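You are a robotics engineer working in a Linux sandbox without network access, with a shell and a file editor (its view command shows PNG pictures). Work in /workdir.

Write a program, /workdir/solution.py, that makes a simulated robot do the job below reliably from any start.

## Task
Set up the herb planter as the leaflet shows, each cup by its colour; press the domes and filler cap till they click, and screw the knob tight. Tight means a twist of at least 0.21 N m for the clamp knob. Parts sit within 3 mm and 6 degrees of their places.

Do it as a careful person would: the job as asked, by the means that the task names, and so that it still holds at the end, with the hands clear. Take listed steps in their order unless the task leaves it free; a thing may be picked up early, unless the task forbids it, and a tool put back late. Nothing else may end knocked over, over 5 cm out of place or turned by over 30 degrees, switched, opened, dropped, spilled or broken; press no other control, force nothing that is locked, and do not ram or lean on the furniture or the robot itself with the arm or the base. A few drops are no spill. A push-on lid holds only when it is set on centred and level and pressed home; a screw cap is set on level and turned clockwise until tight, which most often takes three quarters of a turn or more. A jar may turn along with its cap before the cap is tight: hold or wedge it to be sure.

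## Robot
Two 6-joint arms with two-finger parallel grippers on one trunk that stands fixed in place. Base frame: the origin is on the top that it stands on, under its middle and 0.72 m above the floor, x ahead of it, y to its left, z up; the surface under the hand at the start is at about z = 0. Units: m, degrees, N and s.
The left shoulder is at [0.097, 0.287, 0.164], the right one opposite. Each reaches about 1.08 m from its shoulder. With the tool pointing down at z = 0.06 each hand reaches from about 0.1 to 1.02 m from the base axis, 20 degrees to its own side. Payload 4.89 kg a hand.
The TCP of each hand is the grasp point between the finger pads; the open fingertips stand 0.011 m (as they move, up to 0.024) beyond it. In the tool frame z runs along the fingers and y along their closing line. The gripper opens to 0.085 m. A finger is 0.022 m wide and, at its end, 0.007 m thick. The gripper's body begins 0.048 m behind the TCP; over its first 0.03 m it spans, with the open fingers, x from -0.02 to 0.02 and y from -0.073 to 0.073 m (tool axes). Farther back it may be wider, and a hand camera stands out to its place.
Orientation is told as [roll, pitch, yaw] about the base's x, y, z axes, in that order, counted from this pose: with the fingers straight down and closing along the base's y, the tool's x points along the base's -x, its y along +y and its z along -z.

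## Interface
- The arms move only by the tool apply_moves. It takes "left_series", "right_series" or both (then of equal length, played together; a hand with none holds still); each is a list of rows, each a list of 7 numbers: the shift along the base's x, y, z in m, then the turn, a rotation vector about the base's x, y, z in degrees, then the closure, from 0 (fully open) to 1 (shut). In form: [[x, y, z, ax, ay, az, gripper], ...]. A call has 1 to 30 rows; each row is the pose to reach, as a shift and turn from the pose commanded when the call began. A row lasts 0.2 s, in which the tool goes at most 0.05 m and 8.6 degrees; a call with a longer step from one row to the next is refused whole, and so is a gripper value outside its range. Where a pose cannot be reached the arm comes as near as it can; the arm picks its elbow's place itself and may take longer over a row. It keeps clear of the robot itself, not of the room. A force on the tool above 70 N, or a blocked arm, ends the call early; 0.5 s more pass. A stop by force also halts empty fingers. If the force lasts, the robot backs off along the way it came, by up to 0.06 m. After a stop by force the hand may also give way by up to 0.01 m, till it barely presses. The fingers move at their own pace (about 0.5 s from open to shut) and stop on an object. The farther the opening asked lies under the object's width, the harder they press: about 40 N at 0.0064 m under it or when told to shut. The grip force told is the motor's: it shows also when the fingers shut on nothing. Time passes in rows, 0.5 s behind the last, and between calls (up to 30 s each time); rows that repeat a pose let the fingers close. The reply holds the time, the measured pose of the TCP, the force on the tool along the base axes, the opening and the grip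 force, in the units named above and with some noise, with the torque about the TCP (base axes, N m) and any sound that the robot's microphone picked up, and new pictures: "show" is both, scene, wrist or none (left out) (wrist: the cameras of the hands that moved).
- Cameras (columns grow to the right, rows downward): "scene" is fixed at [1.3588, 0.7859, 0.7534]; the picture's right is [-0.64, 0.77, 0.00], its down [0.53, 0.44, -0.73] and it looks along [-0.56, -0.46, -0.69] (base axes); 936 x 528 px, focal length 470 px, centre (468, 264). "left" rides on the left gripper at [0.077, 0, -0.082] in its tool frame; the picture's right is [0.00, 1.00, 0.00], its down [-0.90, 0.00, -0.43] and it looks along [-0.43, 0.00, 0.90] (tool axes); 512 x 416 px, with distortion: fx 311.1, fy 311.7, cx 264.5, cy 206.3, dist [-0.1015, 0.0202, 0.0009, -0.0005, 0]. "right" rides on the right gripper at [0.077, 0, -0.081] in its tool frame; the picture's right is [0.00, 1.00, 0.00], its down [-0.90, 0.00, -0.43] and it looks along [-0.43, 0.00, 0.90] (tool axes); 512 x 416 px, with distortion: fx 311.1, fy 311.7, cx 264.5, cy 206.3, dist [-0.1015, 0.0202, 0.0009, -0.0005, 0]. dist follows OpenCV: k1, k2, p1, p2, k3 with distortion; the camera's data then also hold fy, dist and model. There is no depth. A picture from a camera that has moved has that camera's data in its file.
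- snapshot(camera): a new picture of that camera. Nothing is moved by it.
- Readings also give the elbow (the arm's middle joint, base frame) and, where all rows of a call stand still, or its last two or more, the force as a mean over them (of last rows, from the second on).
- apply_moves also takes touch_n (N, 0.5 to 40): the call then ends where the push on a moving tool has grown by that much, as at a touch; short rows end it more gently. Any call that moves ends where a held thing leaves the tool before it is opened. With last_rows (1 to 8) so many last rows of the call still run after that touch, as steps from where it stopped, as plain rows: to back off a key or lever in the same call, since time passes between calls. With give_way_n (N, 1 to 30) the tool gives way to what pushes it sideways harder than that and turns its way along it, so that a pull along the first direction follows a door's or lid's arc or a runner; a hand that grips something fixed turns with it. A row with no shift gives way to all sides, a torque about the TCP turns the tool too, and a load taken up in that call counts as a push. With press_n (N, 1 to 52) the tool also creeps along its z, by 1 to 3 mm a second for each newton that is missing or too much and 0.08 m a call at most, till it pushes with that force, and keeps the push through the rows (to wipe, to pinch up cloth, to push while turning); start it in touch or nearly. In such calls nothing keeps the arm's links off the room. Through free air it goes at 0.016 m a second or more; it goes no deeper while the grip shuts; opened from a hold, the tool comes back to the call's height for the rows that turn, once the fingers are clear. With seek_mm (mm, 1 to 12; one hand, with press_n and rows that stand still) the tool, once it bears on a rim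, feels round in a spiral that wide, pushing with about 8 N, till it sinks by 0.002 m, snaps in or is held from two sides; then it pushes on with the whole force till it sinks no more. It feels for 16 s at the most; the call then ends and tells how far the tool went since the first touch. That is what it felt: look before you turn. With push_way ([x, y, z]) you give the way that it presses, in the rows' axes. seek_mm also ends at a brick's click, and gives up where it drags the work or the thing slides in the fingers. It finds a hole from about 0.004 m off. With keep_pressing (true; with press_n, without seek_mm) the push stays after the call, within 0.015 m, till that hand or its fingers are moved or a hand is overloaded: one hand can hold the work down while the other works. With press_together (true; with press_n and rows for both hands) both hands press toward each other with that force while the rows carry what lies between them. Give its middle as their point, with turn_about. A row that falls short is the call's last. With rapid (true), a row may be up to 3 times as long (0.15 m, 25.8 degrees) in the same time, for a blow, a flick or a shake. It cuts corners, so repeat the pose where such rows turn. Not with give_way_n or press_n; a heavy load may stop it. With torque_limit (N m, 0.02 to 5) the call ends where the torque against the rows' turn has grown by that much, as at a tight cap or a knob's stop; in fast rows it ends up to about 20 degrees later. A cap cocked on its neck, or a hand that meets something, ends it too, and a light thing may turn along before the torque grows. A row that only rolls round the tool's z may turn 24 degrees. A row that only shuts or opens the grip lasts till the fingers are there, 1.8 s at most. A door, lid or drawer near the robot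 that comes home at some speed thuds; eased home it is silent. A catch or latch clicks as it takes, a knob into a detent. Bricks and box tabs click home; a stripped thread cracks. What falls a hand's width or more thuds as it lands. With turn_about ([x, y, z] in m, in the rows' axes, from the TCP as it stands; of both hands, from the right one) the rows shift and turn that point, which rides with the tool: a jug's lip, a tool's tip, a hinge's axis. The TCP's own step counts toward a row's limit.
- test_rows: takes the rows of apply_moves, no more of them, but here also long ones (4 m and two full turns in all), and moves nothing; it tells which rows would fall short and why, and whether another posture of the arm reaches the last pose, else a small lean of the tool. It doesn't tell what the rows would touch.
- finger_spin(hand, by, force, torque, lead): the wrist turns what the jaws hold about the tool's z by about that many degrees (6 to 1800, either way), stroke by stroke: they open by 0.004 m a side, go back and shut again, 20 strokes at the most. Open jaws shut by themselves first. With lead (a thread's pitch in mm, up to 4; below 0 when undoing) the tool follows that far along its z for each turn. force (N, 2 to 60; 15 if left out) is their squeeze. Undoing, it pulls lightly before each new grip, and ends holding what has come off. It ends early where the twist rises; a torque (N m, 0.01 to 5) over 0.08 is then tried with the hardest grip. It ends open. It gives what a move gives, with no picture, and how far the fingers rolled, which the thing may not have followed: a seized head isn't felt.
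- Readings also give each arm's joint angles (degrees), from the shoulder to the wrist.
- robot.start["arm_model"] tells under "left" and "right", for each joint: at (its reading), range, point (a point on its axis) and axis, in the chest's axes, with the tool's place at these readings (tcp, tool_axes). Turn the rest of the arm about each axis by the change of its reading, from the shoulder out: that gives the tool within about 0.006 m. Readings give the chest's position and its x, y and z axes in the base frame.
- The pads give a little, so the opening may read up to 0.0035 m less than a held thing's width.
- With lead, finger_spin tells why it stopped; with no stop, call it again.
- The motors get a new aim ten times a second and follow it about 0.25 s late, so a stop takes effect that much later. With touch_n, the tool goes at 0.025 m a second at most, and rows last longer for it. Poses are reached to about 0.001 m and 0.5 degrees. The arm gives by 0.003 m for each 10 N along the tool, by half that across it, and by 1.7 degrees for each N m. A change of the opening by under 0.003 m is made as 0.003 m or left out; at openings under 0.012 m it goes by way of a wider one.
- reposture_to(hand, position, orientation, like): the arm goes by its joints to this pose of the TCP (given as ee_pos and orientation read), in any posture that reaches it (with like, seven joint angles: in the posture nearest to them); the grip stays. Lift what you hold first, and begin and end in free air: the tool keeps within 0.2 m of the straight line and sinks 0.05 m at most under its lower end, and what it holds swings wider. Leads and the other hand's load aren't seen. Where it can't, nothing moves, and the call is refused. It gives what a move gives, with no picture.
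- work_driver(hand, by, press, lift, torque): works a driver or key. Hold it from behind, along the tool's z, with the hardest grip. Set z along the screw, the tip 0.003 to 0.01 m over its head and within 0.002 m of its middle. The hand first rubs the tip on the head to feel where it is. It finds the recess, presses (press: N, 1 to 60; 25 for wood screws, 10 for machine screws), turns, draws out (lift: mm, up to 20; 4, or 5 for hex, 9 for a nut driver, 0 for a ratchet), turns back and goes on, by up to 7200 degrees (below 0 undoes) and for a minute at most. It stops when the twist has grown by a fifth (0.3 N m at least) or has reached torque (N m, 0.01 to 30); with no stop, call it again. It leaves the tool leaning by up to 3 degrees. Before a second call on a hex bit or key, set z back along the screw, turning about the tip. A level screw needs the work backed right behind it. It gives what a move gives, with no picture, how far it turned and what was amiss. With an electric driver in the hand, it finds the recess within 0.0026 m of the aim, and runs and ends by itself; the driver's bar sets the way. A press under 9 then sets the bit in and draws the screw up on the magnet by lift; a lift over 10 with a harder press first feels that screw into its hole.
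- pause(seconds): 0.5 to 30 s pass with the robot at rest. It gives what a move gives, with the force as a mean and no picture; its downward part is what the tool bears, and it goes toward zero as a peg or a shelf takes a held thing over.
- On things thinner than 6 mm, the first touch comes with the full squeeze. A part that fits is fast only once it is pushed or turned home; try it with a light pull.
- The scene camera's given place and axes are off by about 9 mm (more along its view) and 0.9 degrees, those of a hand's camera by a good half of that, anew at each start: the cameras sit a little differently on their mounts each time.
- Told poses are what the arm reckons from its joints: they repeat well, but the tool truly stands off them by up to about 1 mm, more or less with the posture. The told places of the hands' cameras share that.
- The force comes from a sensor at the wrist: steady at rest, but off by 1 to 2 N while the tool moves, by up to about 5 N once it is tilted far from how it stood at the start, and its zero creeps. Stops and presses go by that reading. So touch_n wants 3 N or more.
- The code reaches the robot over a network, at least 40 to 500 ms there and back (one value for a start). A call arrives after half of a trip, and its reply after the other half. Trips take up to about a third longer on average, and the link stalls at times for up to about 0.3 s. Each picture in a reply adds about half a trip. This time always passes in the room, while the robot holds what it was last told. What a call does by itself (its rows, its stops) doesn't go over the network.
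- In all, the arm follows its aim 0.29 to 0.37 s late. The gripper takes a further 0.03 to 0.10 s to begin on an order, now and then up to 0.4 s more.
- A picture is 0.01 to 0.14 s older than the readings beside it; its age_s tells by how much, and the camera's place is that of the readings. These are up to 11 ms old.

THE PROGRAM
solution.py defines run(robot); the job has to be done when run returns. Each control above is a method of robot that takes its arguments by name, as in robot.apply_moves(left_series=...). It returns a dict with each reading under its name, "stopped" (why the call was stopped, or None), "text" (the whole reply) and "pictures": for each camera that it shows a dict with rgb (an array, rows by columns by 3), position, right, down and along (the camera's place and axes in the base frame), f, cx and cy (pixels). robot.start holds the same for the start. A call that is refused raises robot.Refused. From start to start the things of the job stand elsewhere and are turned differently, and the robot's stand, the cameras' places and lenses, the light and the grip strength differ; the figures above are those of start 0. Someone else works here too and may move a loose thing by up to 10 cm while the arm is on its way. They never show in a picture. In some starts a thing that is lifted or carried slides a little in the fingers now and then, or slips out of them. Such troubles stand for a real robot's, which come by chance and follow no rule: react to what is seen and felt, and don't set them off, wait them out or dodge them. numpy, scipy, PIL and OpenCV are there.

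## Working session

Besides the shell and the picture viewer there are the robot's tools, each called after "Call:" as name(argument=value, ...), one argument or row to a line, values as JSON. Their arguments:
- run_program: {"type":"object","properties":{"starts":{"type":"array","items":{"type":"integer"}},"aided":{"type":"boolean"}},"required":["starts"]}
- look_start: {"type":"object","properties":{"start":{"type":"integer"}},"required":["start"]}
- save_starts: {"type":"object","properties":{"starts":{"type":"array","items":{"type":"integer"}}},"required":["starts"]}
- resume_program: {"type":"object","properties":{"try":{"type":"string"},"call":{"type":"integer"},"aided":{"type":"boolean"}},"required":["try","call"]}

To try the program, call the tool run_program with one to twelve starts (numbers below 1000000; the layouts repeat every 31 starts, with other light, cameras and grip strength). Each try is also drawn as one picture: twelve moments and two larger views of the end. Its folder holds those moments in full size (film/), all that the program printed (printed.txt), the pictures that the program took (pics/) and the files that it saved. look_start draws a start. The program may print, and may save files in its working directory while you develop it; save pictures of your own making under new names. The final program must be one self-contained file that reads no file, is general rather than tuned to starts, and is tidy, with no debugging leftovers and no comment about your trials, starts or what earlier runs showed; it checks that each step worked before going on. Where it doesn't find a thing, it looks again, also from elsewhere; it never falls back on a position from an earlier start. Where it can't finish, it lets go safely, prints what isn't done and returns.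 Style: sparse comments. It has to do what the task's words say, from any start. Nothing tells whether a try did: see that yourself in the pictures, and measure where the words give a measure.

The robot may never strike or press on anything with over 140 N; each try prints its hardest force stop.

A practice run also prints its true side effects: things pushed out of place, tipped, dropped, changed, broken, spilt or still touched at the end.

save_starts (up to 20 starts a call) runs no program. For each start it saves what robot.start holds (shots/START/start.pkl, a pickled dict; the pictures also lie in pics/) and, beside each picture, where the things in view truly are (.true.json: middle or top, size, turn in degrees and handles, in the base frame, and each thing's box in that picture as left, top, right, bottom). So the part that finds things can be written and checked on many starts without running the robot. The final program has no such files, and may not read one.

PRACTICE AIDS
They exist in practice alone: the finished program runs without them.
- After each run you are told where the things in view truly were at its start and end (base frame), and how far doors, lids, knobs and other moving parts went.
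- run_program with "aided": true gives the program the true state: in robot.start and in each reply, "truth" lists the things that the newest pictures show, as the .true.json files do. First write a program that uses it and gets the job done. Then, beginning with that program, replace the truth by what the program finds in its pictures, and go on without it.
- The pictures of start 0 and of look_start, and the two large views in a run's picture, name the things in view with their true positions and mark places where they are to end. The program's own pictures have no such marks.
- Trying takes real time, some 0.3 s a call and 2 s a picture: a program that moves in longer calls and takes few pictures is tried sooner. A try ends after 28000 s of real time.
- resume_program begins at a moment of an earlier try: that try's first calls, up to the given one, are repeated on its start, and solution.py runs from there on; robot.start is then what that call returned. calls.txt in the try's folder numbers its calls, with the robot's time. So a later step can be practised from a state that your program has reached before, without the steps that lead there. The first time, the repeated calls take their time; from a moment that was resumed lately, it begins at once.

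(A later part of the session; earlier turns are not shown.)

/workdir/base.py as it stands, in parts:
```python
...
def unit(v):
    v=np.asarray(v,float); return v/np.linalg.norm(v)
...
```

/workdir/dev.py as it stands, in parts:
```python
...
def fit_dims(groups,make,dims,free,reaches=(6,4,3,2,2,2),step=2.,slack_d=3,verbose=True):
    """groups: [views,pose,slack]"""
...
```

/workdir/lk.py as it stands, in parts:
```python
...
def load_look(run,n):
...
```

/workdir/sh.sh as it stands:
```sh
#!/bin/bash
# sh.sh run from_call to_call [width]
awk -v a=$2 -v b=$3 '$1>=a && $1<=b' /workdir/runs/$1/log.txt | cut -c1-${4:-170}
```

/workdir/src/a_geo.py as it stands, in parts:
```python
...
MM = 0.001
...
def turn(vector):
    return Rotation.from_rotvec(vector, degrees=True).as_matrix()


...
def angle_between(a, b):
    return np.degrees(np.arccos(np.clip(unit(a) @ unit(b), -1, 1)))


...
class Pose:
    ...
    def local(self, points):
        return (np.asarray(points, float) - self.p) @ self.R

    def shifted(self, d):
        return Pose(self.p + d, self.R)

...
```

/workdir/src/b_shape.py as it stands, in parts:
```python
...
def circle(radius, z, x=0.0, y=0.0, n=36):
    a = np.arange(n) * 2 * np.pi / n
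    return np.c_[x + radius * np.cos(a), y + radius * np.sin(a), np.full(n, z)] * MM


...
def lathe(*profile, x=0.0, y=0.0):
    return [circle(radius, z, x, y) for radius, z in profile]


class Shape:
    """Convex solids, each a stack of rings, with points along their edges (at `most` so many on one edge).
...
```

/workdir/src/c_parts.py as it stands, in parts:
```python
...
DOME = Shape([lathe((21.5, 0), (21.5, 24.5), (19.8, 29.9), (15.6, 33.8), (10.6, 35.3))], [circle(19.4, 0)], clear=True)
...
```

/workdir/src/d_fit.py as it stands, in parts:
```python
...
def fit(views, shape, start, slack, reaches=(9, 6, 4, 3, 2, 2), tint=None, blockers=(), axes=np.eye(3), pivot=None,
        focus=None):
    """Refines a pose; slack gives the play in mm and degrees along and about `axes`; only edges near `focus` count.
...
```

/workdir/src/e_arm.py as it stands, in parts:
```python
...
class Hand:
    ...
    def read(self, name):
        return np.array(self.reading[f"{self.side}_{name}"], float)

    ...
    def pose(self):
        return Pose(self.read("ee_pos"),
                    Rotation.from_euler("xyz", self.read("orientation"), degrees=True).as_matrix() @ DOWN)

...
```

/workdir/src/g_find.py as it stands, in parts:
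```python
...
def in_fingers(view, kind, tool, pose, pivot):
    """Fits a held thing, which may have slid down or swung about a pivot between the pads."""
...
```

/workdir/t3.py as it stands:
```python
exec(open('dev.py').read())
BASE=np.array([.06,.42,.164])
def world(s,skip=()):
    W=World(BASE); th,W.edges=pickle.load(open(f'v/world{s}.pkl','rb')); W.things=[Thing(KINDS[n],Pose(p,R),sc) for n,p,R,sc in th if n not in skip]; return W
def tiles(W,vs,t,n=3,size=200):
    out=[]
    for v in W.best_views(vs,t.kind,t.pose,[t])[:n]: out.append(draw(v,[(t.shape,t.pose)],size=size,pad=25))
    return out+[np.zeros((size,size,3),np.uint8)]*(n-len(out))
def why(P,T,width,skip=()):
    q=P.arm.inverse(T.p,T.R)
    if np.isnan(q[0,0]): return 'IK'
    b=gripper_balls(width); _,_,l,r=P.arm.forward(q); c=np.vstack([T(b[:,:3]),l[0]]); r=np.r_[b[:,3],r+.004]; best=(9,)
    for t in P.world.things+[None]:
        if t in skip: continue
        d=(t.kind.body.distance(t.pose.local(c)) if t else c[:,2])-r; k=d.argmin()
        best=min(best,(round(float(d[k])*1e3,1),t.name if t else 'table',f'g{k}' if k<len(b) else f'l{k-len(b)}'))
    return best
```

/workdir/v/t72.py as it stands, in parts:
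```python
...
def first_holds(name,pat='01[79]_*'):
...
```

```bash
cd /workdir && ./sh.sh 019_start200 482 1000 130 | grep -v "stopped touch\|anchor" | awk '/down dome/{c++; if(c>2) next} !/down dome/{c=0} {print}' | head -120; grep -h " top left" runs/01[79]_*/log.txt | sed 's/.*top left \[\([^]]*\)\].*/\1/' | awk '{print $3}' | sort -n | uniq -c | tr '\n' ';'
```

```text
483 836s down dome left 24.1 [0.3 0.1] [-0.1  0.1  1.1] [-5. -8.  1.] 8.3
486 840s down dome left 23.7 [2.  0.2] [-0.2 -0.5  0.9] [  2. -13.   2.] 8.7
530 898s MISHAP advance Mishap the dome doesn't go in 
533 903s hold dome [-0.  0. -0.] -0.0 0.05 [-0.5 -0.  -0.3] -0.2 0.06
533 903s hold search dome [-15.1  -0.1 -29. ] -100.4 0.36
533 903s host blue [-0.2  0.  -0. ] -0.00 0.33
536 906s hold dome [-0. -0. -0.] -0.0 0.07 [-0.4  0.  -0.3] -0.2 0.09
536 906s hold search dome [-2.6 -0.1 -9.9] -1.2 0.43
536 906s host blue [-0.2 -0.  -0. ] 0.00 0.33
540 912s down dome left 23.5 [0.3 0. ] [-0.3 -0.5  0.9] [  0. -15.   1.] 8.9
544 917s down dome left 23.8 [ 1.5 -0.4] [ 0.1 -0.8  0.7] [10. -6.  2.] 8.4
594 984s MISHAP advance Mishap the dome doesn't go in 
595 986s resting [5]
597 990s hold dome [0. 0. 0.] 0.0 0.05 [0.1 0.  0. ] 0.0 0.05
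597 990s hold search dome [ -2.2   0.1 -10.9] -0.5 0.55
599 995s aside dome [685.  255.1   0. ] tilt 0 tool 1 [0.3 0.5 0. ]
601 998s ==== STEP 11 dome cpu 72
603 1003s sight dome [-0. -0.  0.] tilt 0 score 0.61
605 1006s sight dome [ 0.1 -0.   0. ] tilt 0 score 0.66
610 1015s grip dome tilt 38 direct False w 40.7/42.8 [ 0.1 -0.8  0.4] [-1.7 -1.9  0.7] 11.9
611 1016s resting [5]
613 1021s hold dome [-0.3 -0.  -0.3] -0.0 0.48 [-1.3 -0.   0.6] -1.1 0.55
613 1021s hold search dome [-1.3 -0.   0.6] -1.1 0.55
615 1026s aside dome [685.  705.1   0. ] tilt 0 tool 37 [0.1 0.3 0.3]
619 1032s sight dome [-0.2  0.2 -0.3] tilt 0 score 0.71
621 1034s sight dome [-0.  -0.1 -0. ] tilt 0 score 0.78
624 1042s grip dome tilt 0 direct True w 41.4/42.8 [-0.3 -0.7  0.2] [-0.8 -0.9 -0.3] 11.3
627 1047s hold dome [-0.2  0.  -0.1] -0.0 0.43 [ 0.   0.1 -0.1] 1.3 0.45
627 1047s hold search dome [-4.2  0.   6.2] -3.3 0.49
627 1047s host orange [ 0.2 -0.1  0. ] 0.00 0.68
630 1051s hold dome [ 0.  -0.1 -0.1] 0.0 0.52 [ 0.5 -0.2 -0.4] 1.3 0.60
630 1051s host orange [0.2 0.  0. ] 0.00 0.63
635 1061s down dome left 1.1 [ 0.5 -0.1] [-0.6 -0.6  0. ] [10. -9.  2.] 17.3
638 1064s confirm dome [0.5 0.1 0.5] tilt 0.1 yaw 0.0 0.73
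642 1071s top left [0.3 0.2 1.8] [-0.4 -0.3  0.3]
643 1073s heard: snap
643 1073s press 30 left [1.  0.2 0.4] heard: snap [-7.3 -2.9 28.7]
644 1075s ==== STEP 12 dome cpu 76
646 1078s sight dome [-2.6  0.1 -0. ] tilt 3 score 0.60
648 1081s sight dome [ 0.7 -0.9  0.3] tilt 6 score 0.62
651 1088s grip dome tilt 6 direct True w 42.2/42.8 [-0.7  0.2  0.4] [-0.2 -0.4 -0.3] 13.9
654 1094s hold dome [-0. -0. -0.] -0.0 0.12 [-1.3 -0.  -0.7] -0.8 0.14
654 1094s hold search dome [ 11.6  -0.  -14. ] 44.1 0.36
654 1094s host yellow [-0.3  0.1 -0. ] 0.00 0.69
657 1097s hold dome [ 0.  0. -0.] -0.0 0.21 [0.3 0.1 0.3] -1.1 0.21
657 1097s hold search dome [ 11.    0.1 -13.6] 43.7 0.39
657 1097s host yellow [-0.  0. -0.] 0.00 0.64
659 1105s down dome left 0.3 [-0.2 -0. ] [-0.4 -0.7  0.2] [13. -3.  2.] 13.5
662 1108s confirm dome [ 0.1 -0.2  0. ] tilt 0.1 yaw -0.0 0.43
666 1114s top left [0.4 0.3 6.7] [-2.2 -1.1  5.3]
667 1117s press 30 left [ 2.6 -0.4  5.9]  [-0.5 -2.4 29.7]
668 1119s press 42 left [ 3.6 -0.   5.5]  [-2.  -3.  40.9]
669 1121s press 52 left [4.  0.1 5.3]  [-3.  -3.6 52.1]
670 1123s MISHAP advance Mishap the dome doesn't click 
674 1129s track dome 0.20 [(array([ 12.1, -10.6,  -9.2]), 0, 0.64)]
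674 1129s sight dome [ 12.1 -10.6  -9.2] tilt 0 score 0.64
676 1134s sight dome [0.1 1.9 3. ] tilt 1 score 0.55
679 1141s grip dome tilt 1 direct True w 43.3/42.8 [-0.1 -0.4  0.3] [ 0.1 -0.3 -0.5] 18.2
682 1145s hold dome [ 0.3 -0.   0.1] 0.0 0.25 [ 0.8 -0.1  0.1] 1.3 0.29
682 1145s hold search dome [-11.5  -0.1 -16.6] -95.0 0.51
682 1145s host yellow [-0.3 -0.4  0. ] 0.00 0.62
682 1145s MISHAP advance Mishap the dome has slid in the fingers 
683 1149s resting [245, 254, 257, 151]
685 1153s hold dome [ 0.1 -0.   0.1] -0.0 0.47 [-0.  -0.   0.3] -0.5 0.50
685 1153s hold search dome [ 0.1 -0.   0.1] -1.0 0.45
687 1158s aside dome [752.6 530.1  29.5] tilt 90 tool 5 [-0.4  0.4 -5.3]
691 1164s sight dome [-2.6 -0.2  5.4] tilt 0 score 0.73
693 1167s sight dome [0.3 0.5 0. ] tilt 0 score 0.74
696 1174s grip dome tilt 0 direct True w 40.7/42.8 [ 0.6 -0.2 -0.1] [ 0.  -1.   0.3] 8.5
699 1178s hold dome [-0.3  0.  -0.1] -0.0 0.38 [-0.9  0.   0.1] -2.2 0.40
699 1178s hold search dome [-4.2 -0.   6.1] -3.0 0.52
699 1178s host yellow [-0.1 -0.2 -0. ] -0.00 0.62
702 1181s hold dome [ 0.1 -0.1  0. ] -0.0 0.45 [ 0.2 -0.5 -0.1] 0.0 0.51
702 1181s hold search dome [ 0.2 -0.3 -0. ] 0.3 0.49
702 1181s host yellow [-0.2 -0.2 -0. ] -0.00 0.66
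704 1189s down dome left 0.9 [ 0.2 -0.4] [-0.3 -0.7 -0.2] [ 8. -7.  2.] 12.1
707 1192s confirm dome [ 0.4 -0.1  0.4] tilt 0.2 yaw 0.0 0.66
711 1199s top left [0.2 0.4 1.9] [-0.2 -0.9  0.1]
712 1202s heard: snap
712 1202s press 30 left [0.5 0.4 0.2] heard: snap [-8.2  0.1 29.8]
713 1203s ==== STEP 13 dome cpu 88
715 1206s sight dome [ 0.6 -0.8 -0. ] tilt 0 score 0.59
717 1209s sight dome [ 0.1 -0.3  0. ] tilt 0 score 0.59
720 1216s grip dome tilt 0 direct True w 41.1/42.8 [ 0.2 -0.5  0.3] [-0.5 -1.6 -0.6] 8.8
723 1221s hold dome [-0.2  0.  -0.1] -0.0 0.38 [-1.9 -0.   2.2] -2.9 0.45
723 1221s hold search dome [-1.9 -0.   2.2] -2.9 0.45
723 1221s host purple [ 0.   0.2 -0. ] -0.00 0.67
726 1225s hold dome [-0.1  0.   0.2] -0.0 0.44 [-0.7 -0.   1. ] -0.1 0.51
726 1225s hold search dome [-0.7  0.   1. ] 0.4 0.51
726 1225s host purple [ 0.1  0.  -0. ] -0.00 0.64
728 1232s down dome left -0.9 [ 0.4 -0. ] [-0.8 -0.9 -0.2] [ 13. -13.   1.] 12.5
731 1235s confirm dome [-0.4  0.4 -0.2] tilt 0.3 yaw -0.0 0.64
735 1242s top left [ 0.6 -0.1  1.6] [-1.  -1.1  0.5]
736 1245s heard: snap
736 1245s press 30 left [1.  0.1 0.4] heard: snap [-5.2 -1.6 30. ]
737 1247s ==== STEP 10 dome cpu 91
739 1250s track dome 0.24 [(array([-3.9,  0.8,  1.4]), 0, 0.74)]
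739 1250s sight dome [-3.9  0.8  1.4] tilt 0 score 0.74
741 1253s sight dome [ 0.1 -0.1  0. ] tilt 0 score 0.80
744 1260s grip dome tilt 0 direct True w 41.1/42.8 [-0.5  0.3 -0.4] [-0.7 -0.9  0.1] 8.6
747 1266s hold dome [-0.3  0.  -0.2] -0.0 0.51 [-0.3 -0.1 -0.1] 1.2 0.57
747 1266s host blue [-0.2  0.2 -0. ] 0.00 0.61
750 1270s hold dome [ 0.2 -0.1  0.1] 0.1 0.60 [ 0.4 -0.1  0.1] 1.2 0.66
750 1270s host blue [-0.2  0.2 -0. ] 0.00 0.58
754 1279s down dome left 1.1 [ 0.6 -0.1] [-0.8 -0.7  0. ] [  7. -17.   2.] 12.5
757 1282s confirm dome [ 0.6 -0.2  0.5] tilt 0.2 yaw -0.0 0.77
761 1289s top left [0.1 0.6 1.8] [-0.6 -0.9  0.5]
762 1291s heard: snap
762 1291s press 30 left [0.8 0.6 0.4] heard: snap [-7.4 -2.4 29.3]
763 1293s ==== STEP 14 stick cpu 93
765 1297s sight stick [ 0.2 -0.3 -0. ] tilt 84 score 0.83
767 1300s sight stick [-0.2 -0.   0. ] tilt 84 score 0.87
770 1306s grip stick tilt 39 direct True w 17.0/17.4 [-0.4 -0.7 -0.3] [ 0.   0.2 -0.6] 38.1
773 1312s hold stick [-0.6  0.2  0.3] -0.4 0.77 [-0.8  0.3  0.7] 0.2 0.80
776 1315s hold stick [-0.2  0.2 -0.1] -0.0 0.79 [-0.3  0.2  0.3] 0.9 0.81
782 1328s down stick left 7.5 [0.7 0.5] [ 0.9 -0.3  1.5] [ 0. -1.  0.] 37.7
785 1331s confirm stick [ 0.6  0.5 -0.3] tilt 0.6 yaw 0.0 0.75
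785 1331s ==== STEP 15 cap cpu 94
787 1336s sight cap [0.1 0.2 0.1] tilt 0 score 0.86
789 1338s sight cap [ 0.1  0.1 -0. ] tilt 0 score 0.91
      1 -4.6;      1 0.4;      1 0.6;      2 0.7;      2 0.8;      1 0.9;      1 1.;      1 1.1;      7 1.2;      5 1.3;     10 1.4;      9 1.5;     20 1.6;     19 1.7;     16 1.8;      9 1.9;      5 2.;      2 2.1;      1 2.2;      1 2.3;      1 2.4;      1 2.5;      1 5.3;      1 5.7;      1 6.7;
```

```bash
cd /workdir && python pk.py 300 4 019_start200:646,648,654,662,674,676,682,286:dome
```

```text
(no output)
```

View /workdir/v/m.png

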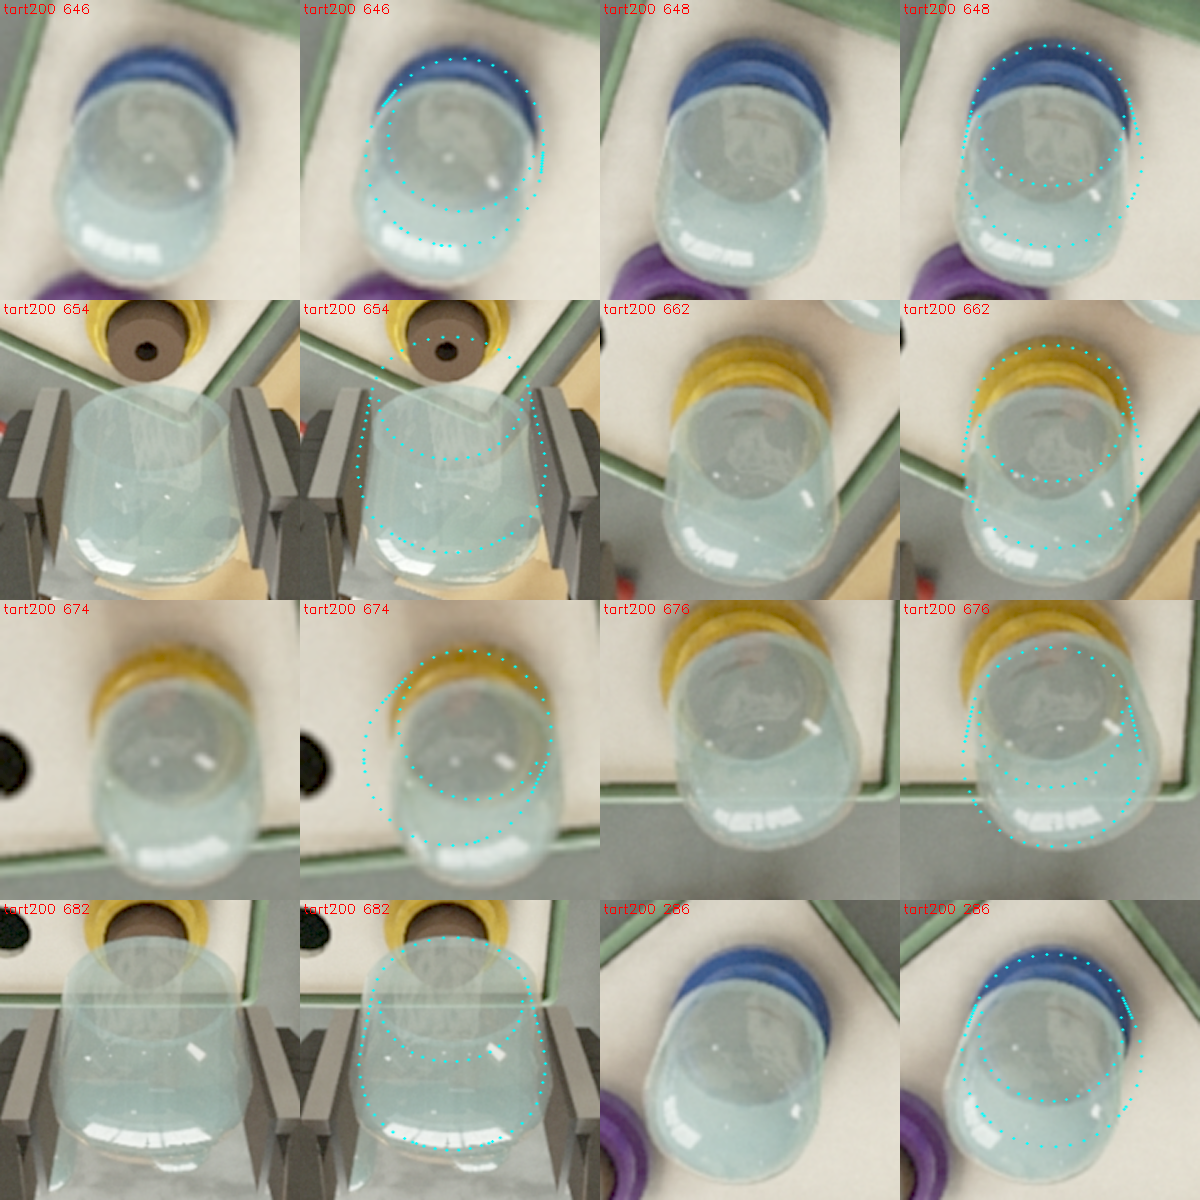

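```bash
cd /workdir && cp -r src src_019 && cat > v/t74.py <<'EOF'
exec(open('v/t72.py').read().split("if __name__=='__main__':\n    L=")[0])
def note(*a): pass
name=sys.argv[1]; step=int(sys.argv[2]); 
L=[x for x in first_holds(name,'01[5-9]_*') if x not in [('019_start200',654),('019_start200',682)]][::step]
cases=[(0,0),(4,0),(10,0),(0,8),(0,-25)] if len(sys.argv)<4 else eval(sys.argv[3])
res={c:[] for c in cases}
for run,k in L:
    v,W,T,held=load_look(run,k); t=held[0]; true=t.pose
    pivot=true(np.array(t.kind.grips[0][0])*MM); across=T.R[:,1]; down=unit(across*across[2]-Z)
    for c in cases:
        piv=pivot-c[0]*MM*down
        prior=Pose(piv,turn(-c[1]*across))@Pose(-piv)@true.shifted(-c[0]*MM*down)
        r=in_fingers(v,t.kind,T,prior,piv); d=true.local(r.pose.p)/MM
        res[c].append((np.hypot(*d[:2]),abs(d[2]),angle_between(r.pose.axis,true.axis),r.score,d[0]*np.sign(true.R[:,0]@T.R[:,0]),d[2]))
        if c==(0,0) and (res[c][-1][0]>1.6 or res[c][-1][1]>2.5): print(run,k,np.round(res[c][-1],2))
for c in cases:
    a=np.array(res[c]); print(c,len(a),'median',np.median(a,0).round(2),'bad xy',(a[:,0]>1.6).sum(),'z',(a[:,1]>2.5).sum(),'ang',(a[:,2]>5).sum())
EOF
time python v/t74.py dome 2
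```

```text
017_start124 387 [ 6.99  0.52 19.2   0.48  6.99  0.52]
017_start124 525 [ 3.61  1.34  1.91  0.41  1.99 -1.34]
017_start128 263 [ 1.14  2.61  0.17  0.56 -0.19 -2.61]
017_start131 315 [ 1.23  2.86  0.66  0.5  -0.4  -2.86]
017_start134 286 [ 3.97  7.5   4.22  0.61 -3.82 -7.5 ]
019_start201 319 [ 1.67  2.02  2.61  0.39 -1.04 -2.02]
019_start207 302 [ 1.9   0.28  2.19  0.4  -1.76  0.28]
(0, 0) 80 median [ 0.17  0.16  0.04  0.46 -0.08 -0.  ] bad xy 5 z 3 ang 1
(4, 0) 80 median [1.25 2.18 1.38 0.47 0.08 0.78] bad xy 36 z 37 ang 1
(10, 0) 80 median [0.59 5.59 0.97 0.51 0.01 0.21] bad xy 31 z 45 ang 0
(0, 8) 80 median [ 1.88  0.21  7.97  0.42 -1.08  0.1 ] bad xy 54 z 5 ang 62
(0, -25) 80 median [1.62 1.2  3.41 0.51 0.6  0.45] bad xy 40 z 9 ang 38
real	2m41.872s
user	2m41.639s
sys	0m0.380s
```

```bash
cd /workdir && cat > v/t75.py <<'EOF'
exec(open('v/t72.py').read().split("if __name__=='__main__':\n    L=")[0])
# score landscape: true tight fit vs best false tight fit, for model variants
L=[x for x in first_holds('dome','01[5-9]_*') if x not in [('019_start200',654),('019_start200',682)]][::4]
class S2(Shape):
    def crossings(self,points,eye):
        b,h=Shape.crossings(self,points,eye); return b&False,h
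outer=lathe((21.25, 0), (21.25, 24.5), (20, 29.9), (15.9, 33.8), (10.6, 35.4))
def make(d): return S2([outer,lathe((d['r0'],0),(d['r1'],23.5),(d['r2'],28),(d['r3'],31.5),(9.5,d['z4']))])
G=[]
for run,k in L:
    v,W,T,held=load_look(run,k); G.append([[v],held[0].pose,[.6,.6,.3,.3,.3,0],T])
d=dict(r0=18.7,r1=18.7,r2=17.7,r3=14,z4=33)
for part in (G[:20],G[20:]):
    e=fit_dims([list(g) for g in part],make,d,list(d),reaches=(2,2,2,2),slack_d=1,verbose=False); print({k:round(float(x),2) for k,x in e.items()})
models={'old':DOME,'dims':Shape([outer],[circle(18.7,0)],clear=True),'inner':make(e)}
for nm,sh in models.items():
  for tint in ('glass',None):
    out=[]
    for (v,),true,_,T in G:
        piv=true([0,0,.015]); ac=T.R[:,1]; down=unit(ac*ac[2]-Z); ax=np.c_[np.cross(ac,down),ac,down]
        f=lambda p,piv: fit([v],sh,p,(.8,.5,1.5,.4,3,.5),(5,3,2,2),tint,axes=ax,pivot=piv)
        p0,s0=f(true,piv); best=0
        for sl,sw in [(4,0),(-4,0),(8,0),(-8,0),(0,10),(0,-10),(0,25),(0,-25),(5,12),(-5,-12),(5,-12),(-5,12),(0,50),(0,-50),(0,-95)]:
            p,s=f((Pose(piv,turn(sw*ac))@Pose(-piv)@true).shifted(sl*MM*down),piv+sl*MM*down); dd=p0.local(p.p)/MM
            if np.hypot(*dd[:2])>1.6 or abs(dd[2])>2.5: best=max(best,s)
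        out.append((s0,best,s0-best,np.hypot(*true.local(p0.p)[:2])/MM))
    a=np.array(out); print(nm,tint,np.median(a,0).round(2),np.sort(a[:,2])[:6].round(2),np.sort(a[:,0])[:4].round(2))
EOF
time python v/t75.py
```

```text
{'r0': 18.27, 'r1': 18.21, 'r2': 18.25, 'r3': 14.39, 'z4': 32.66}
{'r0': 18.21, 'r1': 18.43, 'r2': 17.93, 'r3': 14.12, 'z4': 32.94}
old glass [0.42 0.38 0.03 0.15] [-0.26 -0.14 -0.09 -0.08 -0.08 -0.06] [0.09 0.15 0.26 0.31]
old None [0.43 0.4  0.04 0.13] [-0.26 -0.17 -0.1  -0.09 -0.07 -0.06] [0.11 0.18 0.27 0.32]
dims glass [0.5  0.4  0.08 0.14] [-0.22 -0.15 -0.12 -0.06 -0.03 -0.03] [0.09 0.21 0.26 0.33]
dims None [0.52 0.41 0.11 0.12] [-0.24 -0.18 -0.1  -0.06 -0.05 -0.01] [0.1  0.21 0.27 0.33]
inner glass [0.47 0.43 0.03 0.14] [-0.14 -0.13 -0.1  -0.08 -0.07 -0.07] [0.14 0.22 0.26 0.29]
inner None [0.49 0.44 0.04 0.12] [-0.14 -0.13 -0.12 -0.08 -0.07 -0.04] [0.16 0.26 0.33 0.35]
real	0m24.478s
user	0m25.148s
sys	0m0.359s
```

```bash
cd /workdir && for f in runs/01[3-9]_*/log.txt; do awk -v f=$f '/ grip dome/{fresh=1} /down dome/&&fresh{printf "%s ", $6; fresh=0}' $f; done; echo; cat v/t64.py; cat tfind.py; cat sub.py
```

```text
2.2 2.0 -0.9 2.6 1.3 -0.8 2.1 1.8 1.8 2.0 -1.1 2.4 1.6 1.9 1.7 -1.2 1.5 -0.6 1.4 2.5 1.9 2.1 2.6 1.0 3.2 2.8 0.1 1.3 1.5 2.0 1.3 1.4 -0.6 1.2 1.1 1.1 -1.2 -0.6 0.9 0.7 1.0 1.1 1.5 -1.3 1.3 1.6 0.2 1.3 4.4 3.5 0.8 1.5 1.9 2.1 -0.3 -0.9 1.2 1.6 2.0 1.1 0.1 1.3 1.2 1.0 2.2 1.8 1.1 2.5 1.6 1.6 2.0 0.9 1.3 0.8 1.7 0.9 0.6 20.4 23.7 1.1 0.3 0.9 -0.9 1.1 -1.3 2.0 -0.3 4.1 -0.9 -0.4 1.3 1.4 2.5 1.6 2.4 1.3 0.6 0.6 0.5 0.6 1.8 1.2 1.2 1.1 1.4 1.4 1.4 1.2 1.0 0.6 24.3 -0.4 14.3 -1.2 16.1 4.1 1.0 1.0 1.3 1.8 1.0 0.7 1.3 
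exec(open('lk.py').read().split("if __name__")[0])
def note(*a): print('   ',*a)
np.set_printoptions(precision=1,suppress=True)
print(np.unique(PUMP.first[len(PUMP.outward):].round(2),axis=0), PUMP.points[-1],PUMP.first[-1])
for run,ns in [('018_start140',(32,34)),('018_start140',(49,51)),('018_start140',(147,149)),('018_start143',(32,34)),('018_start143',(46,48))]:
    views=[]; W0=None
    for n in ns:
        v,W,T,held=load_look(run,n); W0=W0 or W; W0.hide_leaflet(v); views.append(v); t=W0.one('pump'); b=t.middle
        print(run,n,W0.track(t,views),(t.middle-b)/MM,round(t.pose.tilt),round(t.score,2))
exec(open('dev.py').read())
import time
BASE=np.array([.06,.42,.164])
def detect(s):
    vs=survey(s); W=World(BASE); W.map_table(vs); t=time.time()
    W.complete(vs,['tank','tray']); dz=W.height_error(vs)
    for v in vs: v.pose=v.pose@Pose(dz*CAMERA.R[2])
    W.things=[W.refine(t.kind,t.pose,vs,[t]) for t in W.things]
    W.complete(vs,KINDS)
    return vs,W,dz,time.time()-t
if __name__=='__main__':
  for s in map(int,sys.argv[1:]):
    vs,W,dz,dt=detect(s); out=[f'{s} dz{dz*1e3:.1f} {dt:.0f}s']
    out+=[f'{n}:MISSING' for n,k in KINDS.items() if len(W.all(n))<k.count]
    out+=[f'{t.name}:{t.score:.2f}' for t in W.things if t.score<.45]+[f'post{t.score:.2f}' for t in W.all('post')]
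    out+=[f'{t.name}:tilt{t.pose.tilt:.0f}' for t in W.things if t.name in('cap','knob','dome') and t.pose.tilt>25]
    for t in truth(s):
        n=NAMES[t['name']][0]; c=W.all(n)
        if not c: continue
        x=min(c,key=lambda x:np.linalg.norm(x.middle-t['centre'])); d=(x.middle-t['centre'])*1000
        dy=wrap(x.pose.yaw-t['yaw'],x.kind.period) if x.kind.period else 0
        if np.abs(d).max()>3.2 or abs(x.pose.tilt-t['tilt'])>6 or abs(dy)>3: out.append(f"[{n} {d.round().astype(int)} t{x.pose.tilt:.0f}/{t['tilt']} y{dy:.0f} {x.score:.2f}]")
    print(*out,flush=True)
    pickle.dump(([(x.name,x.pose.p,x.pose.R,x.score) for x in W.things],W.edges),open(f'v/world{s}.pkl','wb'))
def sub(f,a,b,n=1):
    f={'a':'src/a_geo.py','b':'src/b_shape.py','c':'src/c_parts.py','d':'src/d_fit.py','e':'src/e_arm.py','f':'src/f_see.py','g':'src/g_find.py','h':'src/h_plan.py','i':'src/i_job.py'}.get(f,f)
    s=open(f).read(); assert s.count(a)>=1,(f,a); assert n==0 or s.count(a)==1,('many',f,a); open(f,'w').write(s.replace(a,b))
def swap(f,name,new):
    """replace the def `name` (method or function) by the text new"""
    import re
    f={'a':'src/a_geo.py','b':'src/b_shape.py','c':'src/c_parts.py','d':'src/d_fit.py','e':'src/e_arm.py','f':'src/f_see.py','g':'src/g_find.py','h':'src/h_plan.py','i':'src/i_job.py'}.get(f,f)
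    L=open(f).read().split('\n'); idx=[i for i,l in enumerate(L) if re.match(r'( {4})?def '+name+r'\(',l)]; assert len(idx)==1,(name,idx)
    i=idx[0]; ind=len(L[i])-len(L[i].lstrip()); j=i+1
    while j<len(L) and (not L[j].strip() or len(L[j])-len(L[j].lstrip())>ind): j+=1
    while not L[j-1].strip(): j-=1
    new=new.strip('\n').split('\n') if new.strip() else []
    if not new:
        while j<len(L) and not L[j].strip(): j+=1
    open(f,'w').write('\n'.join(L[:i]+new+L[j:]))
```

```bash
cd /workdir && ./sh.sh 019_start202 405 720 150 | grep -v "anchor" | head -120
```

```text
405 815s stopped touch
405 815s aside stick [701.7 683.6   3.6] tilt 84 tool 8 [-0.6  0.2 -0.2]
410 826s sight stick [-0.5 -0.8  0.2] tilt 84 score 0.85
412 830s sight stick [ 0.  0. -0.] tilt 84 score 0.89
414 836s stopped touch
421 848s MISHAP advance Mishap something is in the way of the stick 
424 856s sight stick [-0.3  0.1 -0.1] tilt 84 score 0.85
426 860s sight stick [-0.1  0.2  0. ] tilt 84 score 0.88
428 866s stopped touch
435 878s MISHAP advance Mishap something is in the way of the stick 
438 886s sight stick [-0.3  0.2 -0. ] tilt 84 score 0.86
440 890s sight stick [-0.2  0.1  0. ] tilt 84 score 0.89
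442 896s stopped touch
449 909s MISHAP advance Mishap something is in the way of the stick 
452 917s sight stick [-0.3 -0.2 -0.1] tilt 84 score 0.85
454 921s sight stick [0.  0.4 0. ] tilt 84 score 0.88
456 928s stopped touch
463 941s MISHAP advance Mishap something is in the way of the stick 
466 949s sight stick [-0.3  0.2 -0.1] tilt 84 score 0.85
468 954s sight stick [-0.2  0.1  0. ] tilt 84 score 0.88
471 963s stopped touch
478 976s MISHAP advance Mishap something is in the way of the stick 
481 984s sight stick [-0.2  0.1 -0.1] tilt 84 score 0.86
483 989s sight stick [-0.1  0.1  0. ] tilt 84 score 0.90
485 997s stopped touch
492 1009s MISHAP advance Mishap something is in the way of the stick 
495 1017s sight stick [-0.4  0.  -0. ] tilt 84 score 0.85
497 1023s sight stick [0.  0.2 0. ] tilt 84 score 0.89
499 1031s stopped touch
506 1044s MISHAP advance Mishap something is in the way of the stick 
509 1052s sight stick [-0.6  0.2 -0. ] tilt 84 score 0.87
511 1058s sight stick [ 0.1 -0.  -0. ] tilt 84 score 0.89
513 1066s stopped touch
520 1079s MISHAP advance Mishap something is in the way of the stick 
521 1081s ==== STEP 15 cap cpu 109
523 1085s sight cap [-0.3  0.3  0. ] tilt 0 score 0.76
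525 1089s sight cap [-0.2  0.1  0. ] tilt 0 score 0.82
528 1097s grip cap tilt 0 direct True w 27.5/27.8 [-0.1 -0.3 -0.3] [-0.2  0.1  0.4] 39.6
531 1102s hold cap [ 0.4 -0.1  0.2] 0.1 0.52 [ 0.5 -0.3  0.6] 0.9 0.60
534 1105s hold cap [ 0.1 -0.   0.1] 0.0 0.62 [ 0.2 -0.   0.1] 0.3 0.63
539 1114s stopped touch
539 1114s down cap left 1.4 [ 0.4 -0. ] [-0.2 -0.1  0.7] [ 6. -4.  2.] 40.1
542 1118s confirm cap [ 0.1 -0.7  0.3] tilt 0.0 yaw 0.0 0.75
546 1125s stopped touch
546 1125s top left [0.  0.1 1.3] [0.  0.  1.6]
547 1128s heard: snap
547 1128s press 30 left [ 0.1  0.3 -0.1] heard: snap [-8.4  1.3 30.2]
548 1130s ==== STEP 14 stick cpu 111
550 1135s sight stick [-0.4 -0.3 -0. ] tilt 84 score 0.86
552 1140s sight stick [0.  0.4 0.1] tilt 84 score 0.88
554 1148s stopped touch
561 1161s MISHAP advance Mishap something is in the way of the stick 
564 1169s sight stick [-0.1  0.6 -0.1] tilt 84 score 0.86
566 1175s sight stick [-0.1 -0.1 -0. ] tilt 84 score 0.88
568 1183s stopped touch
575 1196s MISHAP advance Mishap something is in the way of the stick 
578 1204s sight stick [-0.5  0.1 -0.1] tilt 84 score 0.85
580 1210s sight stick [0.  0.1 0. ] tilt 84 score 0.88
582 1218s stopped touch
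589 1231s MISHAP advance Mishap something is in the way of the stick 
592 1239s sight stick [-0.2  0.3 -0.1] tilt 84 score 0.86
594 1244s sight stick [-0.1  0.1  0. ] tilt 84 score 0.89
596 1252s stopped touch
603 1265s MISHAP advance Mishap something is in the way of the stick 
606 1273s sight stick [-0.5  0.2 -0.1] tilt 84 score 0.85
608 1278s sight stick [0.  0.2 0. ] tilt 84 score 0.88
610 1286s stopped touch
617 1299s MISHAP advance Mishap something is in the way of the stick 
620 1308s sight stick [-0.4  0.2 -0.1] tilt 84 score 0.87
622 1313s sight stick [0. 0. 0.] tilt 84 score 0.90
624 1321s stopped touch
625 1322s stopped touch
626 1324s grip stick tilt 32 direct True w 17.7/17.4 [-0.4 -0.8  2. ] [-1.7 -0.1  0.6] 40.2
629 1330s hold stick [0.3 0.2 0. ] 0.1 0.73 [ 0.4  0.2 -0. ] 1.3 0.79
632 1334s hold stick [-0.1 -0.1  0.1] -0.1 0.75 [-0.1 -0.1  0.2] 0.6 0.78
637 1347s stopped touch
637 1347s down stick left 5.8 [-0.1 -0.2] [-2.1  0.2 -1.5] [-11.   1.  16.] 39.8
640 1350s confirm stick [ 0.1 -0.1 -0.2] tilt 0.1 yaw 0.0 0.74
640 1350s ==== STEP 15.5 knob cpu 148
642 1356s sight knob [0.1 0.3 0.1] tilt 0 score 0.78
644 1362s sight knob [ 0.5 -0.3 -0. ] tilt 0 score 0.79
647 1370s grip knob tilt 30 direct False w 29.9/29.8 [-0.1  0.2 -0.1] [1.4 0.6 2.1] 39.6
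648 1372s resting [7]
650 1377s hold knob [ 0.1 -0.1  0.2] -0.0 0.64 [-0.5 -0.4  1. ] -0.6 0.76
652 1382s stopped touch
652 1382s aside knob [710.1 654.9   0. ] tilt 0 tool 30 [ 0.5 -0.4 -0. ]
654 1385s ==== STEP 15.5 lamp cpu 150
654 1385s ==== STEP 16 post cpu 150
656 1392s sight post [ 0.3 -0.6 -0.1] tilt 0 score 0.79
658 1395s sight post [0.  0.3 0.1] tilt 0 score 0.80
662 1404s grip post tilt 0 direct True w 20.1/20.0 [-0.1 -0.4  0.9] [-0.3  0.1  1.3] 39.9
665 1410s hold post [0.  0.1 0. ] 0.0 0.10 [1.8 0.7 0.2] 0.7 0.14
665 1410s hold search post [-65.2   0.4 -15.3] -25.5 0.34
665 1410s host tank [ 0.3 -0.2 -0. ] -0.00 0.79
673 1428s down post left -1.5 [ 0.  -0.4] [ 0.2 -0.2 -0.1] [ 5. -2.  2.] 39.5
676 1431s confirm post [ 0.1 -0.1 -0. ] tilt 0.4 yaw 0.1 0.30
680 1436s host tank [ 0.3 -0.1  0. ] -0.00 0.75
680 1436s confirm post [ 0.4 -0.6  0. ] tilt 1.0 yaw 0.1 0.22
680 1436s track post 0.25 [(array([  55. ,   38.4, -105. ]), 92, 0.52)]
680 1436s MISHAP advance Mishap the post isn't on its seat 
683 1455s track post 0.48 [(array([ -9.4, -29.7,  73.6]), 90, 0.4)]
683 1455s sight post [-4.8 -1.   0.6] tilt 90 score 0.48
683 1455s MISHAP advance NoWay  
684 1475s make_way None
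686 1477s sight post [27.1 14.8 -0.1] tilt 92 score 0.52
686 1477s track post 0.49 [(array([-55.7, -69.2,  73.1]), 90, 0.51)]
688 1498s track post 0.44 [(array([ 11.4, -93.3,  -1.5]), 90, 0.43)]
688 1498s sight post [49.5 28.5  1.6] tilt 92 score 0.44
688 1498s MISHAP advance NoWay  
689 1517s make_way None
691 1520s track post 0.44 [(array([-42.7, -41.6,  69.9]), 90, 0.39)]
691 1520s sight post [-7.9 -7.4 -0.4] tilt 92 score 0.44
691 1520s track post 0.46 [(array([ 14.3, -80.2,  70.3]), 90, 0.42)]
691 1520s MISHAP advance NoWay  
692 1551s make_way None
694 1554s track post 0.46 [(array([230.6, 243. ,  -1.9]), 85, 0.39)]
694 1554s sight post [-7.1 -7.6 -0.2] tilt 92 score 0.46
694 1554s track post 0.48 [(array([ -83.2, -113.6,   71. ]), 89, 0.4)]
694 1554s MISHAP advance NoWay  
695 1586s make_way None
```

```bash
cd /workdir && python lk.py 1.15 2 019_start202:412,658,665,676:stick,post; sed -n 410,416p runs/019_start202/calls.txt | cut -c1-400; ./sh.sh 019_start202 385 405; ./sh.sh 019_start205 400 432
```

```text
410 826.0 s snapshot
411 829.5 s apply_moves
412 829.8 s snapshot
413 831.6 s apply_moves
414 835.7 s apply_moves
415 838.1 s apply_moves
416 841.0 s apply_moves
387 768s confirm dome [ 0.3 -0.7  0.3] tilt 0.1 yaw -0.0 0.70
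391 776s stopped touch
391 776s top left [0.8 0.2 1.7] [-0.4  0.   0.9]
392 779s heard: snap
392 779s press 30 left [1.  0.1 0.1] heard: snap [-6.7 -0.2 29.4]
393 781s ==== STEP 14 stick cpu 69
395 786s sight stick [-0.2 -0.4 -0.5] tilt 84 score 0.88
397 793s sight stick [ 0.1 -0.3  0.1] tilt 84 score 0.90
400 804s grip stick tilt 22 direct False w 17.7/17.4 [-0.1  0.5  0. ] [ 0.4 -0.1  0.1] 40.1
401 806s resting [73]
403 810s hold stick [-0.  -0.   0.5] 0.4 0.81 [-0.4 -0.   1.1] 0.4 0.83
405 815s stopped touch
405 815s aside stick [701.7 683.6   3.6] tilt 84 tool 8 [-0.6  0.2 -0.2]
400 700s stopped touch
400 700s top left [ 0.1 -0.6  1.6] [ 0.5 -0.5  0.7]
401 703s heard: snap
401 703s press 30 left [ 0.5 -0.5  0.1] heard: snap [-4.4  0.5 28.5]
402 704s ==== STEP 14 stick cpu 84
404 708s sight stick [ 1.4  0.5 -0. ] tilt 84 score 0.87
406 715s sight stick [-0.2 -0.3  0.1] tilt 84 score 0.87
409 725s grip stick tilt 13 direct False w 7.6/8.0 [-0.1 -0.  -0.3] [ 2.1 -0.3  1.3] 32.6
410 727s resting [197, 224, 273, 60]
412 733s hold stick [-0.5 -0.3 -0.3] 0.3 0.72 [-0.7 -0.3 -0.2] 0.4 0.74
414 737s stopped touch
414 737s aside stick [813.7 263.5   3.6] tilt 84 tool 14 [0.5 0.1 0.1]
418 742s sight stick [ 0.   0.3 -0.1] tilt 84 score 0.83
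420 745s sight stick [ 0.1 -0.1  0. ] tilt 84 score 0.80
422 749s stopped touch
429 758s MISHAP advance Mishap something is in the way of the stick 
432 762s sight stick [-0.6 -0.5  0. ] tilt 84 score 0.81
```

View /workdir/v/m.png

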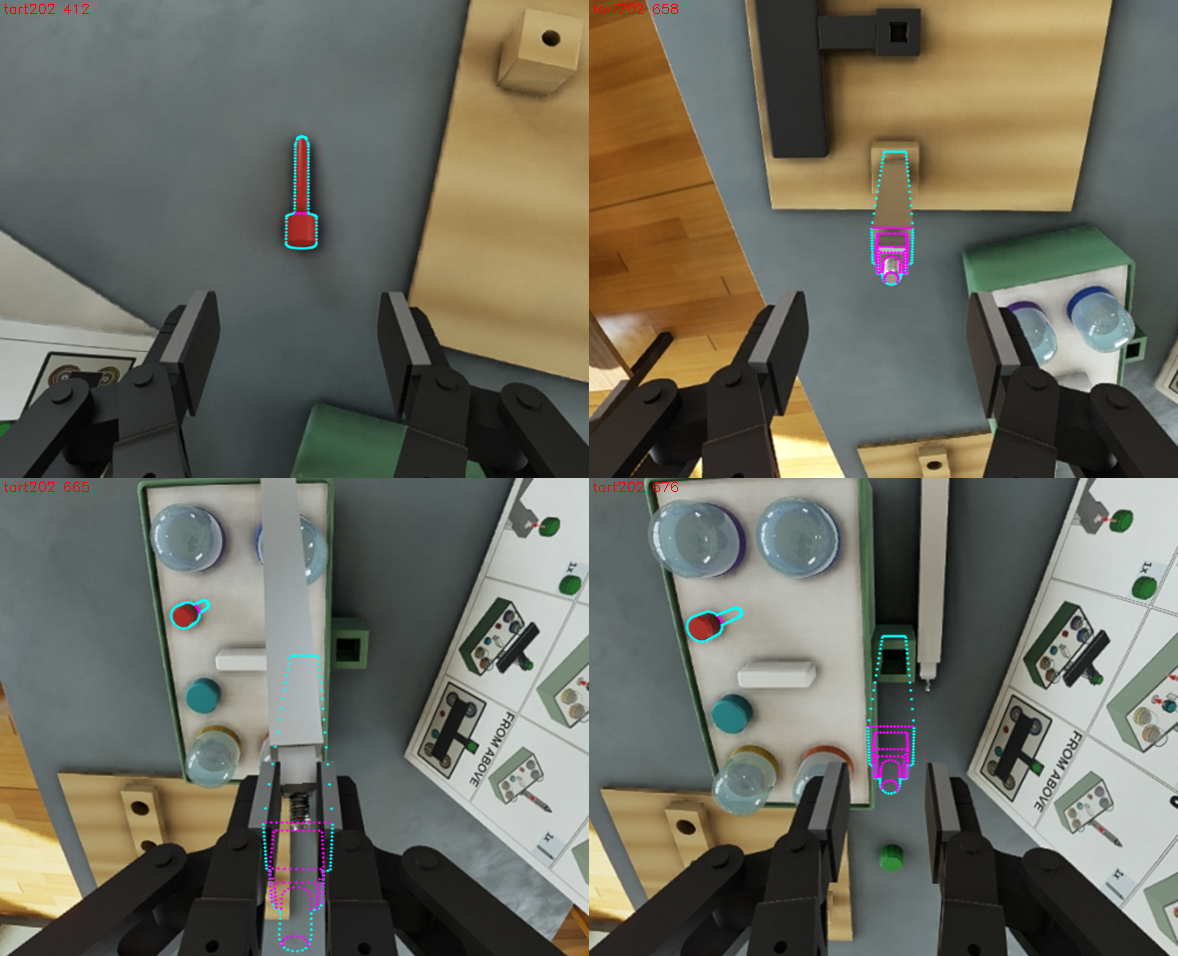

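```bash
cd /workdir && python lk.py 1.15 2 019_start202:683,686,688,691:post,tank; cat pl.py; sed -n 1,84p src/e_arm.py
```

```text
exec(open('t3.py').read())
import time
np.set_printoptions(precision=0,suppress=True)
ARM=Kinematics(raw(5)['start'],'left')
def from_state(st):
    W=World(BASE); W.edges=st['edges']
    for n,p,R,sc,home in st['things']:
        t=Thing(SEATED_DECK if n=='deck' and home else KINDS[n],Pose(p,turn(turn_of(R))),sc); t.home=home; W.things.append(t)
    return W,Planner(W,ARM)
def at_look(run,n):
    d=pickle.load(open(f'runs/{run}/looks/{n:03d}.pkl','rb')); W,P=from_state(d['state']); h=d['state']['held']
    return W,P,Pose(d['ee'],d['R']),d['w'],h and (W.things[h[0]],Pose(*h[1]))
def why(P,T,width,skip=()):
    q=P.arm.inverse(T.p,T.R)
    if np.isnan(q[0,0]): return 'IK'
    b=gripper_balls(width); _,_,l,r=P.arm.forward(q); c=np.vstack([T(b[:,:3]),l[0]]); r=np.r_[b[:,3],r+.004]; out=[]
    for t in P.world.things+[None]:
        if t in skip: continue
        d=(t.kind.body.distance(t.pose.local(c)) if t else c[:,2])-r; k=d.argmin()
        out.append((round(float(d[k])*1e3,1),t.name if t else 'table',f'g{k}' if k<len(b) else f'l{k-len(b)}'))
    return sorted(out)[:3],q[0]


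# ---------------------------------------------------------------- arm and gripper

FULL_OPENING = 0.0853
CAMERA = Pose([0.0772, -0.0008, -0.0818], np.array([[0, 1, 0], [-0.9027, 0, -0.4302], [-0.4302, 0, 0.9027]]).T)


def fingertip(width):
    """How far the fingertips stand beyond the TCP."""
    return np.interp(width, [0.02, 0.034, 0.047, 0.06, 0.072, 0.085], [24, 23.1, 21.5, 19, 15.8, 11.2]) * MM


def fingers(width):
    """What the hand's own camera sees of the gripper."""
    half, tip, solids = width / 2 / MM, fingertip(width) / MM - 1.5, [box(-16, 16, -38, 38, -70, -52)]
    for x, inner, outer, back, front in ((11, 0, 7, 38, 0), (9, 0, 13, 45, 8), (14, 0, 22, 50, 33),
                                         (16, 0, 32, 75, 46)):
        for low, high in ((half + inner, half + outer), (-half - outer, -half - inner)):
            solids.append(box(-x, x, low, high, tip - back, tip - front))
    return Shape(solids, step=100)


def beads(a, b, radius, count):
    return [(*p, radius) for p in np.linspace(a, b, count)]


def gripper_balls(width):
    half, tip, balls = width / 2 / MM, fingertip(width) / MM, []
    for s in (-1, 1):
        for x in (-7.5, 0, 7.5):
            balls += beads((x, s * (half + 3.5), tip - 3.8), (x, s * (half + 3.5), tip - 31), 3.8, 5)
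        balls += beads((0, s * (half + 5), tip - 15), (0, s * (half + 5), tip - 35), 7.5, 3)
        for x in (-9, 9):
            balls += beads((x, s * (half + 8), tip - 46), (x, s * (half + 23), tip - 50), 11, 2)
            balls += beads((x, s * (half / 2 + 38), tip - 70), (x, s * 45, -88), 14, 2)
    balls += beads((0, 0, -86), (0, 0, -150), 39, 3) + [(77, 0, -93, 30), (50, 0, -108, 24)]
    return np.array(balls) * MM


class Kinematics:
    """Closed-form model of one arm; the right arm is the left one mirrored."""

    def __init__(self, start, side):
        model = start["arm_model"][side]
        points = np.array(model["point"] + [model["tcp"]])[[0, 1, 3, 4, 5, 6, 7]]
        self.sign = 1 if side == "left" else -1
        self.base = points[0] + start["chest position"] if "chest position" in start else points[0] + 0.164 * Z
        self.limits = np.array(model["range"])[[0, 1, 3, 4, 5, 6]] + [[2, -2]]
        self.limits[2, 0] = 12
        self.shoulder, self.upper, self.fore, self.wrist, self.side, self.palm = 0.138, 0.425, 0.392, 0.1, 0.134, 0.242

    def plane(self, swing):
        zero = np.zeros_like(swing)
        return (np.stack([np.cos(swing), np.sin(swing), zero], -1),
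                np.stack([-np.sin(swing), np.cos(swing), zero], -1) * self.sign)

    def forward(self, joints):
        """Tool places and axes, and balls that cover the links, for rows of joint angles."""
        q = np.radians(np.atleast_2d(joints))
        ahead, left = self.plane(-self.sign * q[:, 0])

        def leaning(angle):
            return np.sin(angle)[:, None] * ahead + np.cos(angle)[:, None] * Z

        pitch = q[:, 1] + q[:, 2] - q[:, 3] + np.pi / 2
        elbow = self.base + self.upper * leaning(q[:, 1])
        wrist = elbow + self.fore * leaning(q[:, 1] + q[:, 2])
        link, second = leaning(pitch), wrist - self.side * left
        z = np.sin(q[:, 4:5]) * leaning(pitch + np.pi / 2) - np.cos(q[:, 4:5]) * left
        spin = self.sign * q[:, 5:6]
        x = -np.cos(spin) * link + np.sin(spin) * np.cross(z, link)
        third, neck = second + self.wrist * link, elbow - 0.09 * leaning(q[:, 1])
        parts = [(self.base - 0.158 * left, self.base - 0.11 * left, 0.057, 2),
                 (self.base - self.shoulder * left, neck - self.shoulder * left, 0.05, 12),
                 (neck - self.shoulder * left, elbow - self.shoulder * left, 0.069, 4),
                 (elbow - 0.15 * left, elbow - 0.02 * left, 0.06, 4), (elbow, wrist, 0.043, 11),
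                 (wrist + 0.025 * left, second, 0.05, 5), (second - 0.03 * link, third, 0.05, 4),
                 (third - 0.03 * z, third + 0.02 * z, 0.05, 2), (third + 0.05 * z, third + 0.08 * z, 0.044, 2)]
        centres = np.concatenate([np.linspace(a, b, n, axis=1) for a, b, _, n in parts], 1)
        radii = np.concatenate([np.full(n, r) for _, _, r, n in parts])
        return third + self.palm * z, np.stack([x, np.cross(z, x), z], -1), centres, radii

    def inverse(self, p, R):
```

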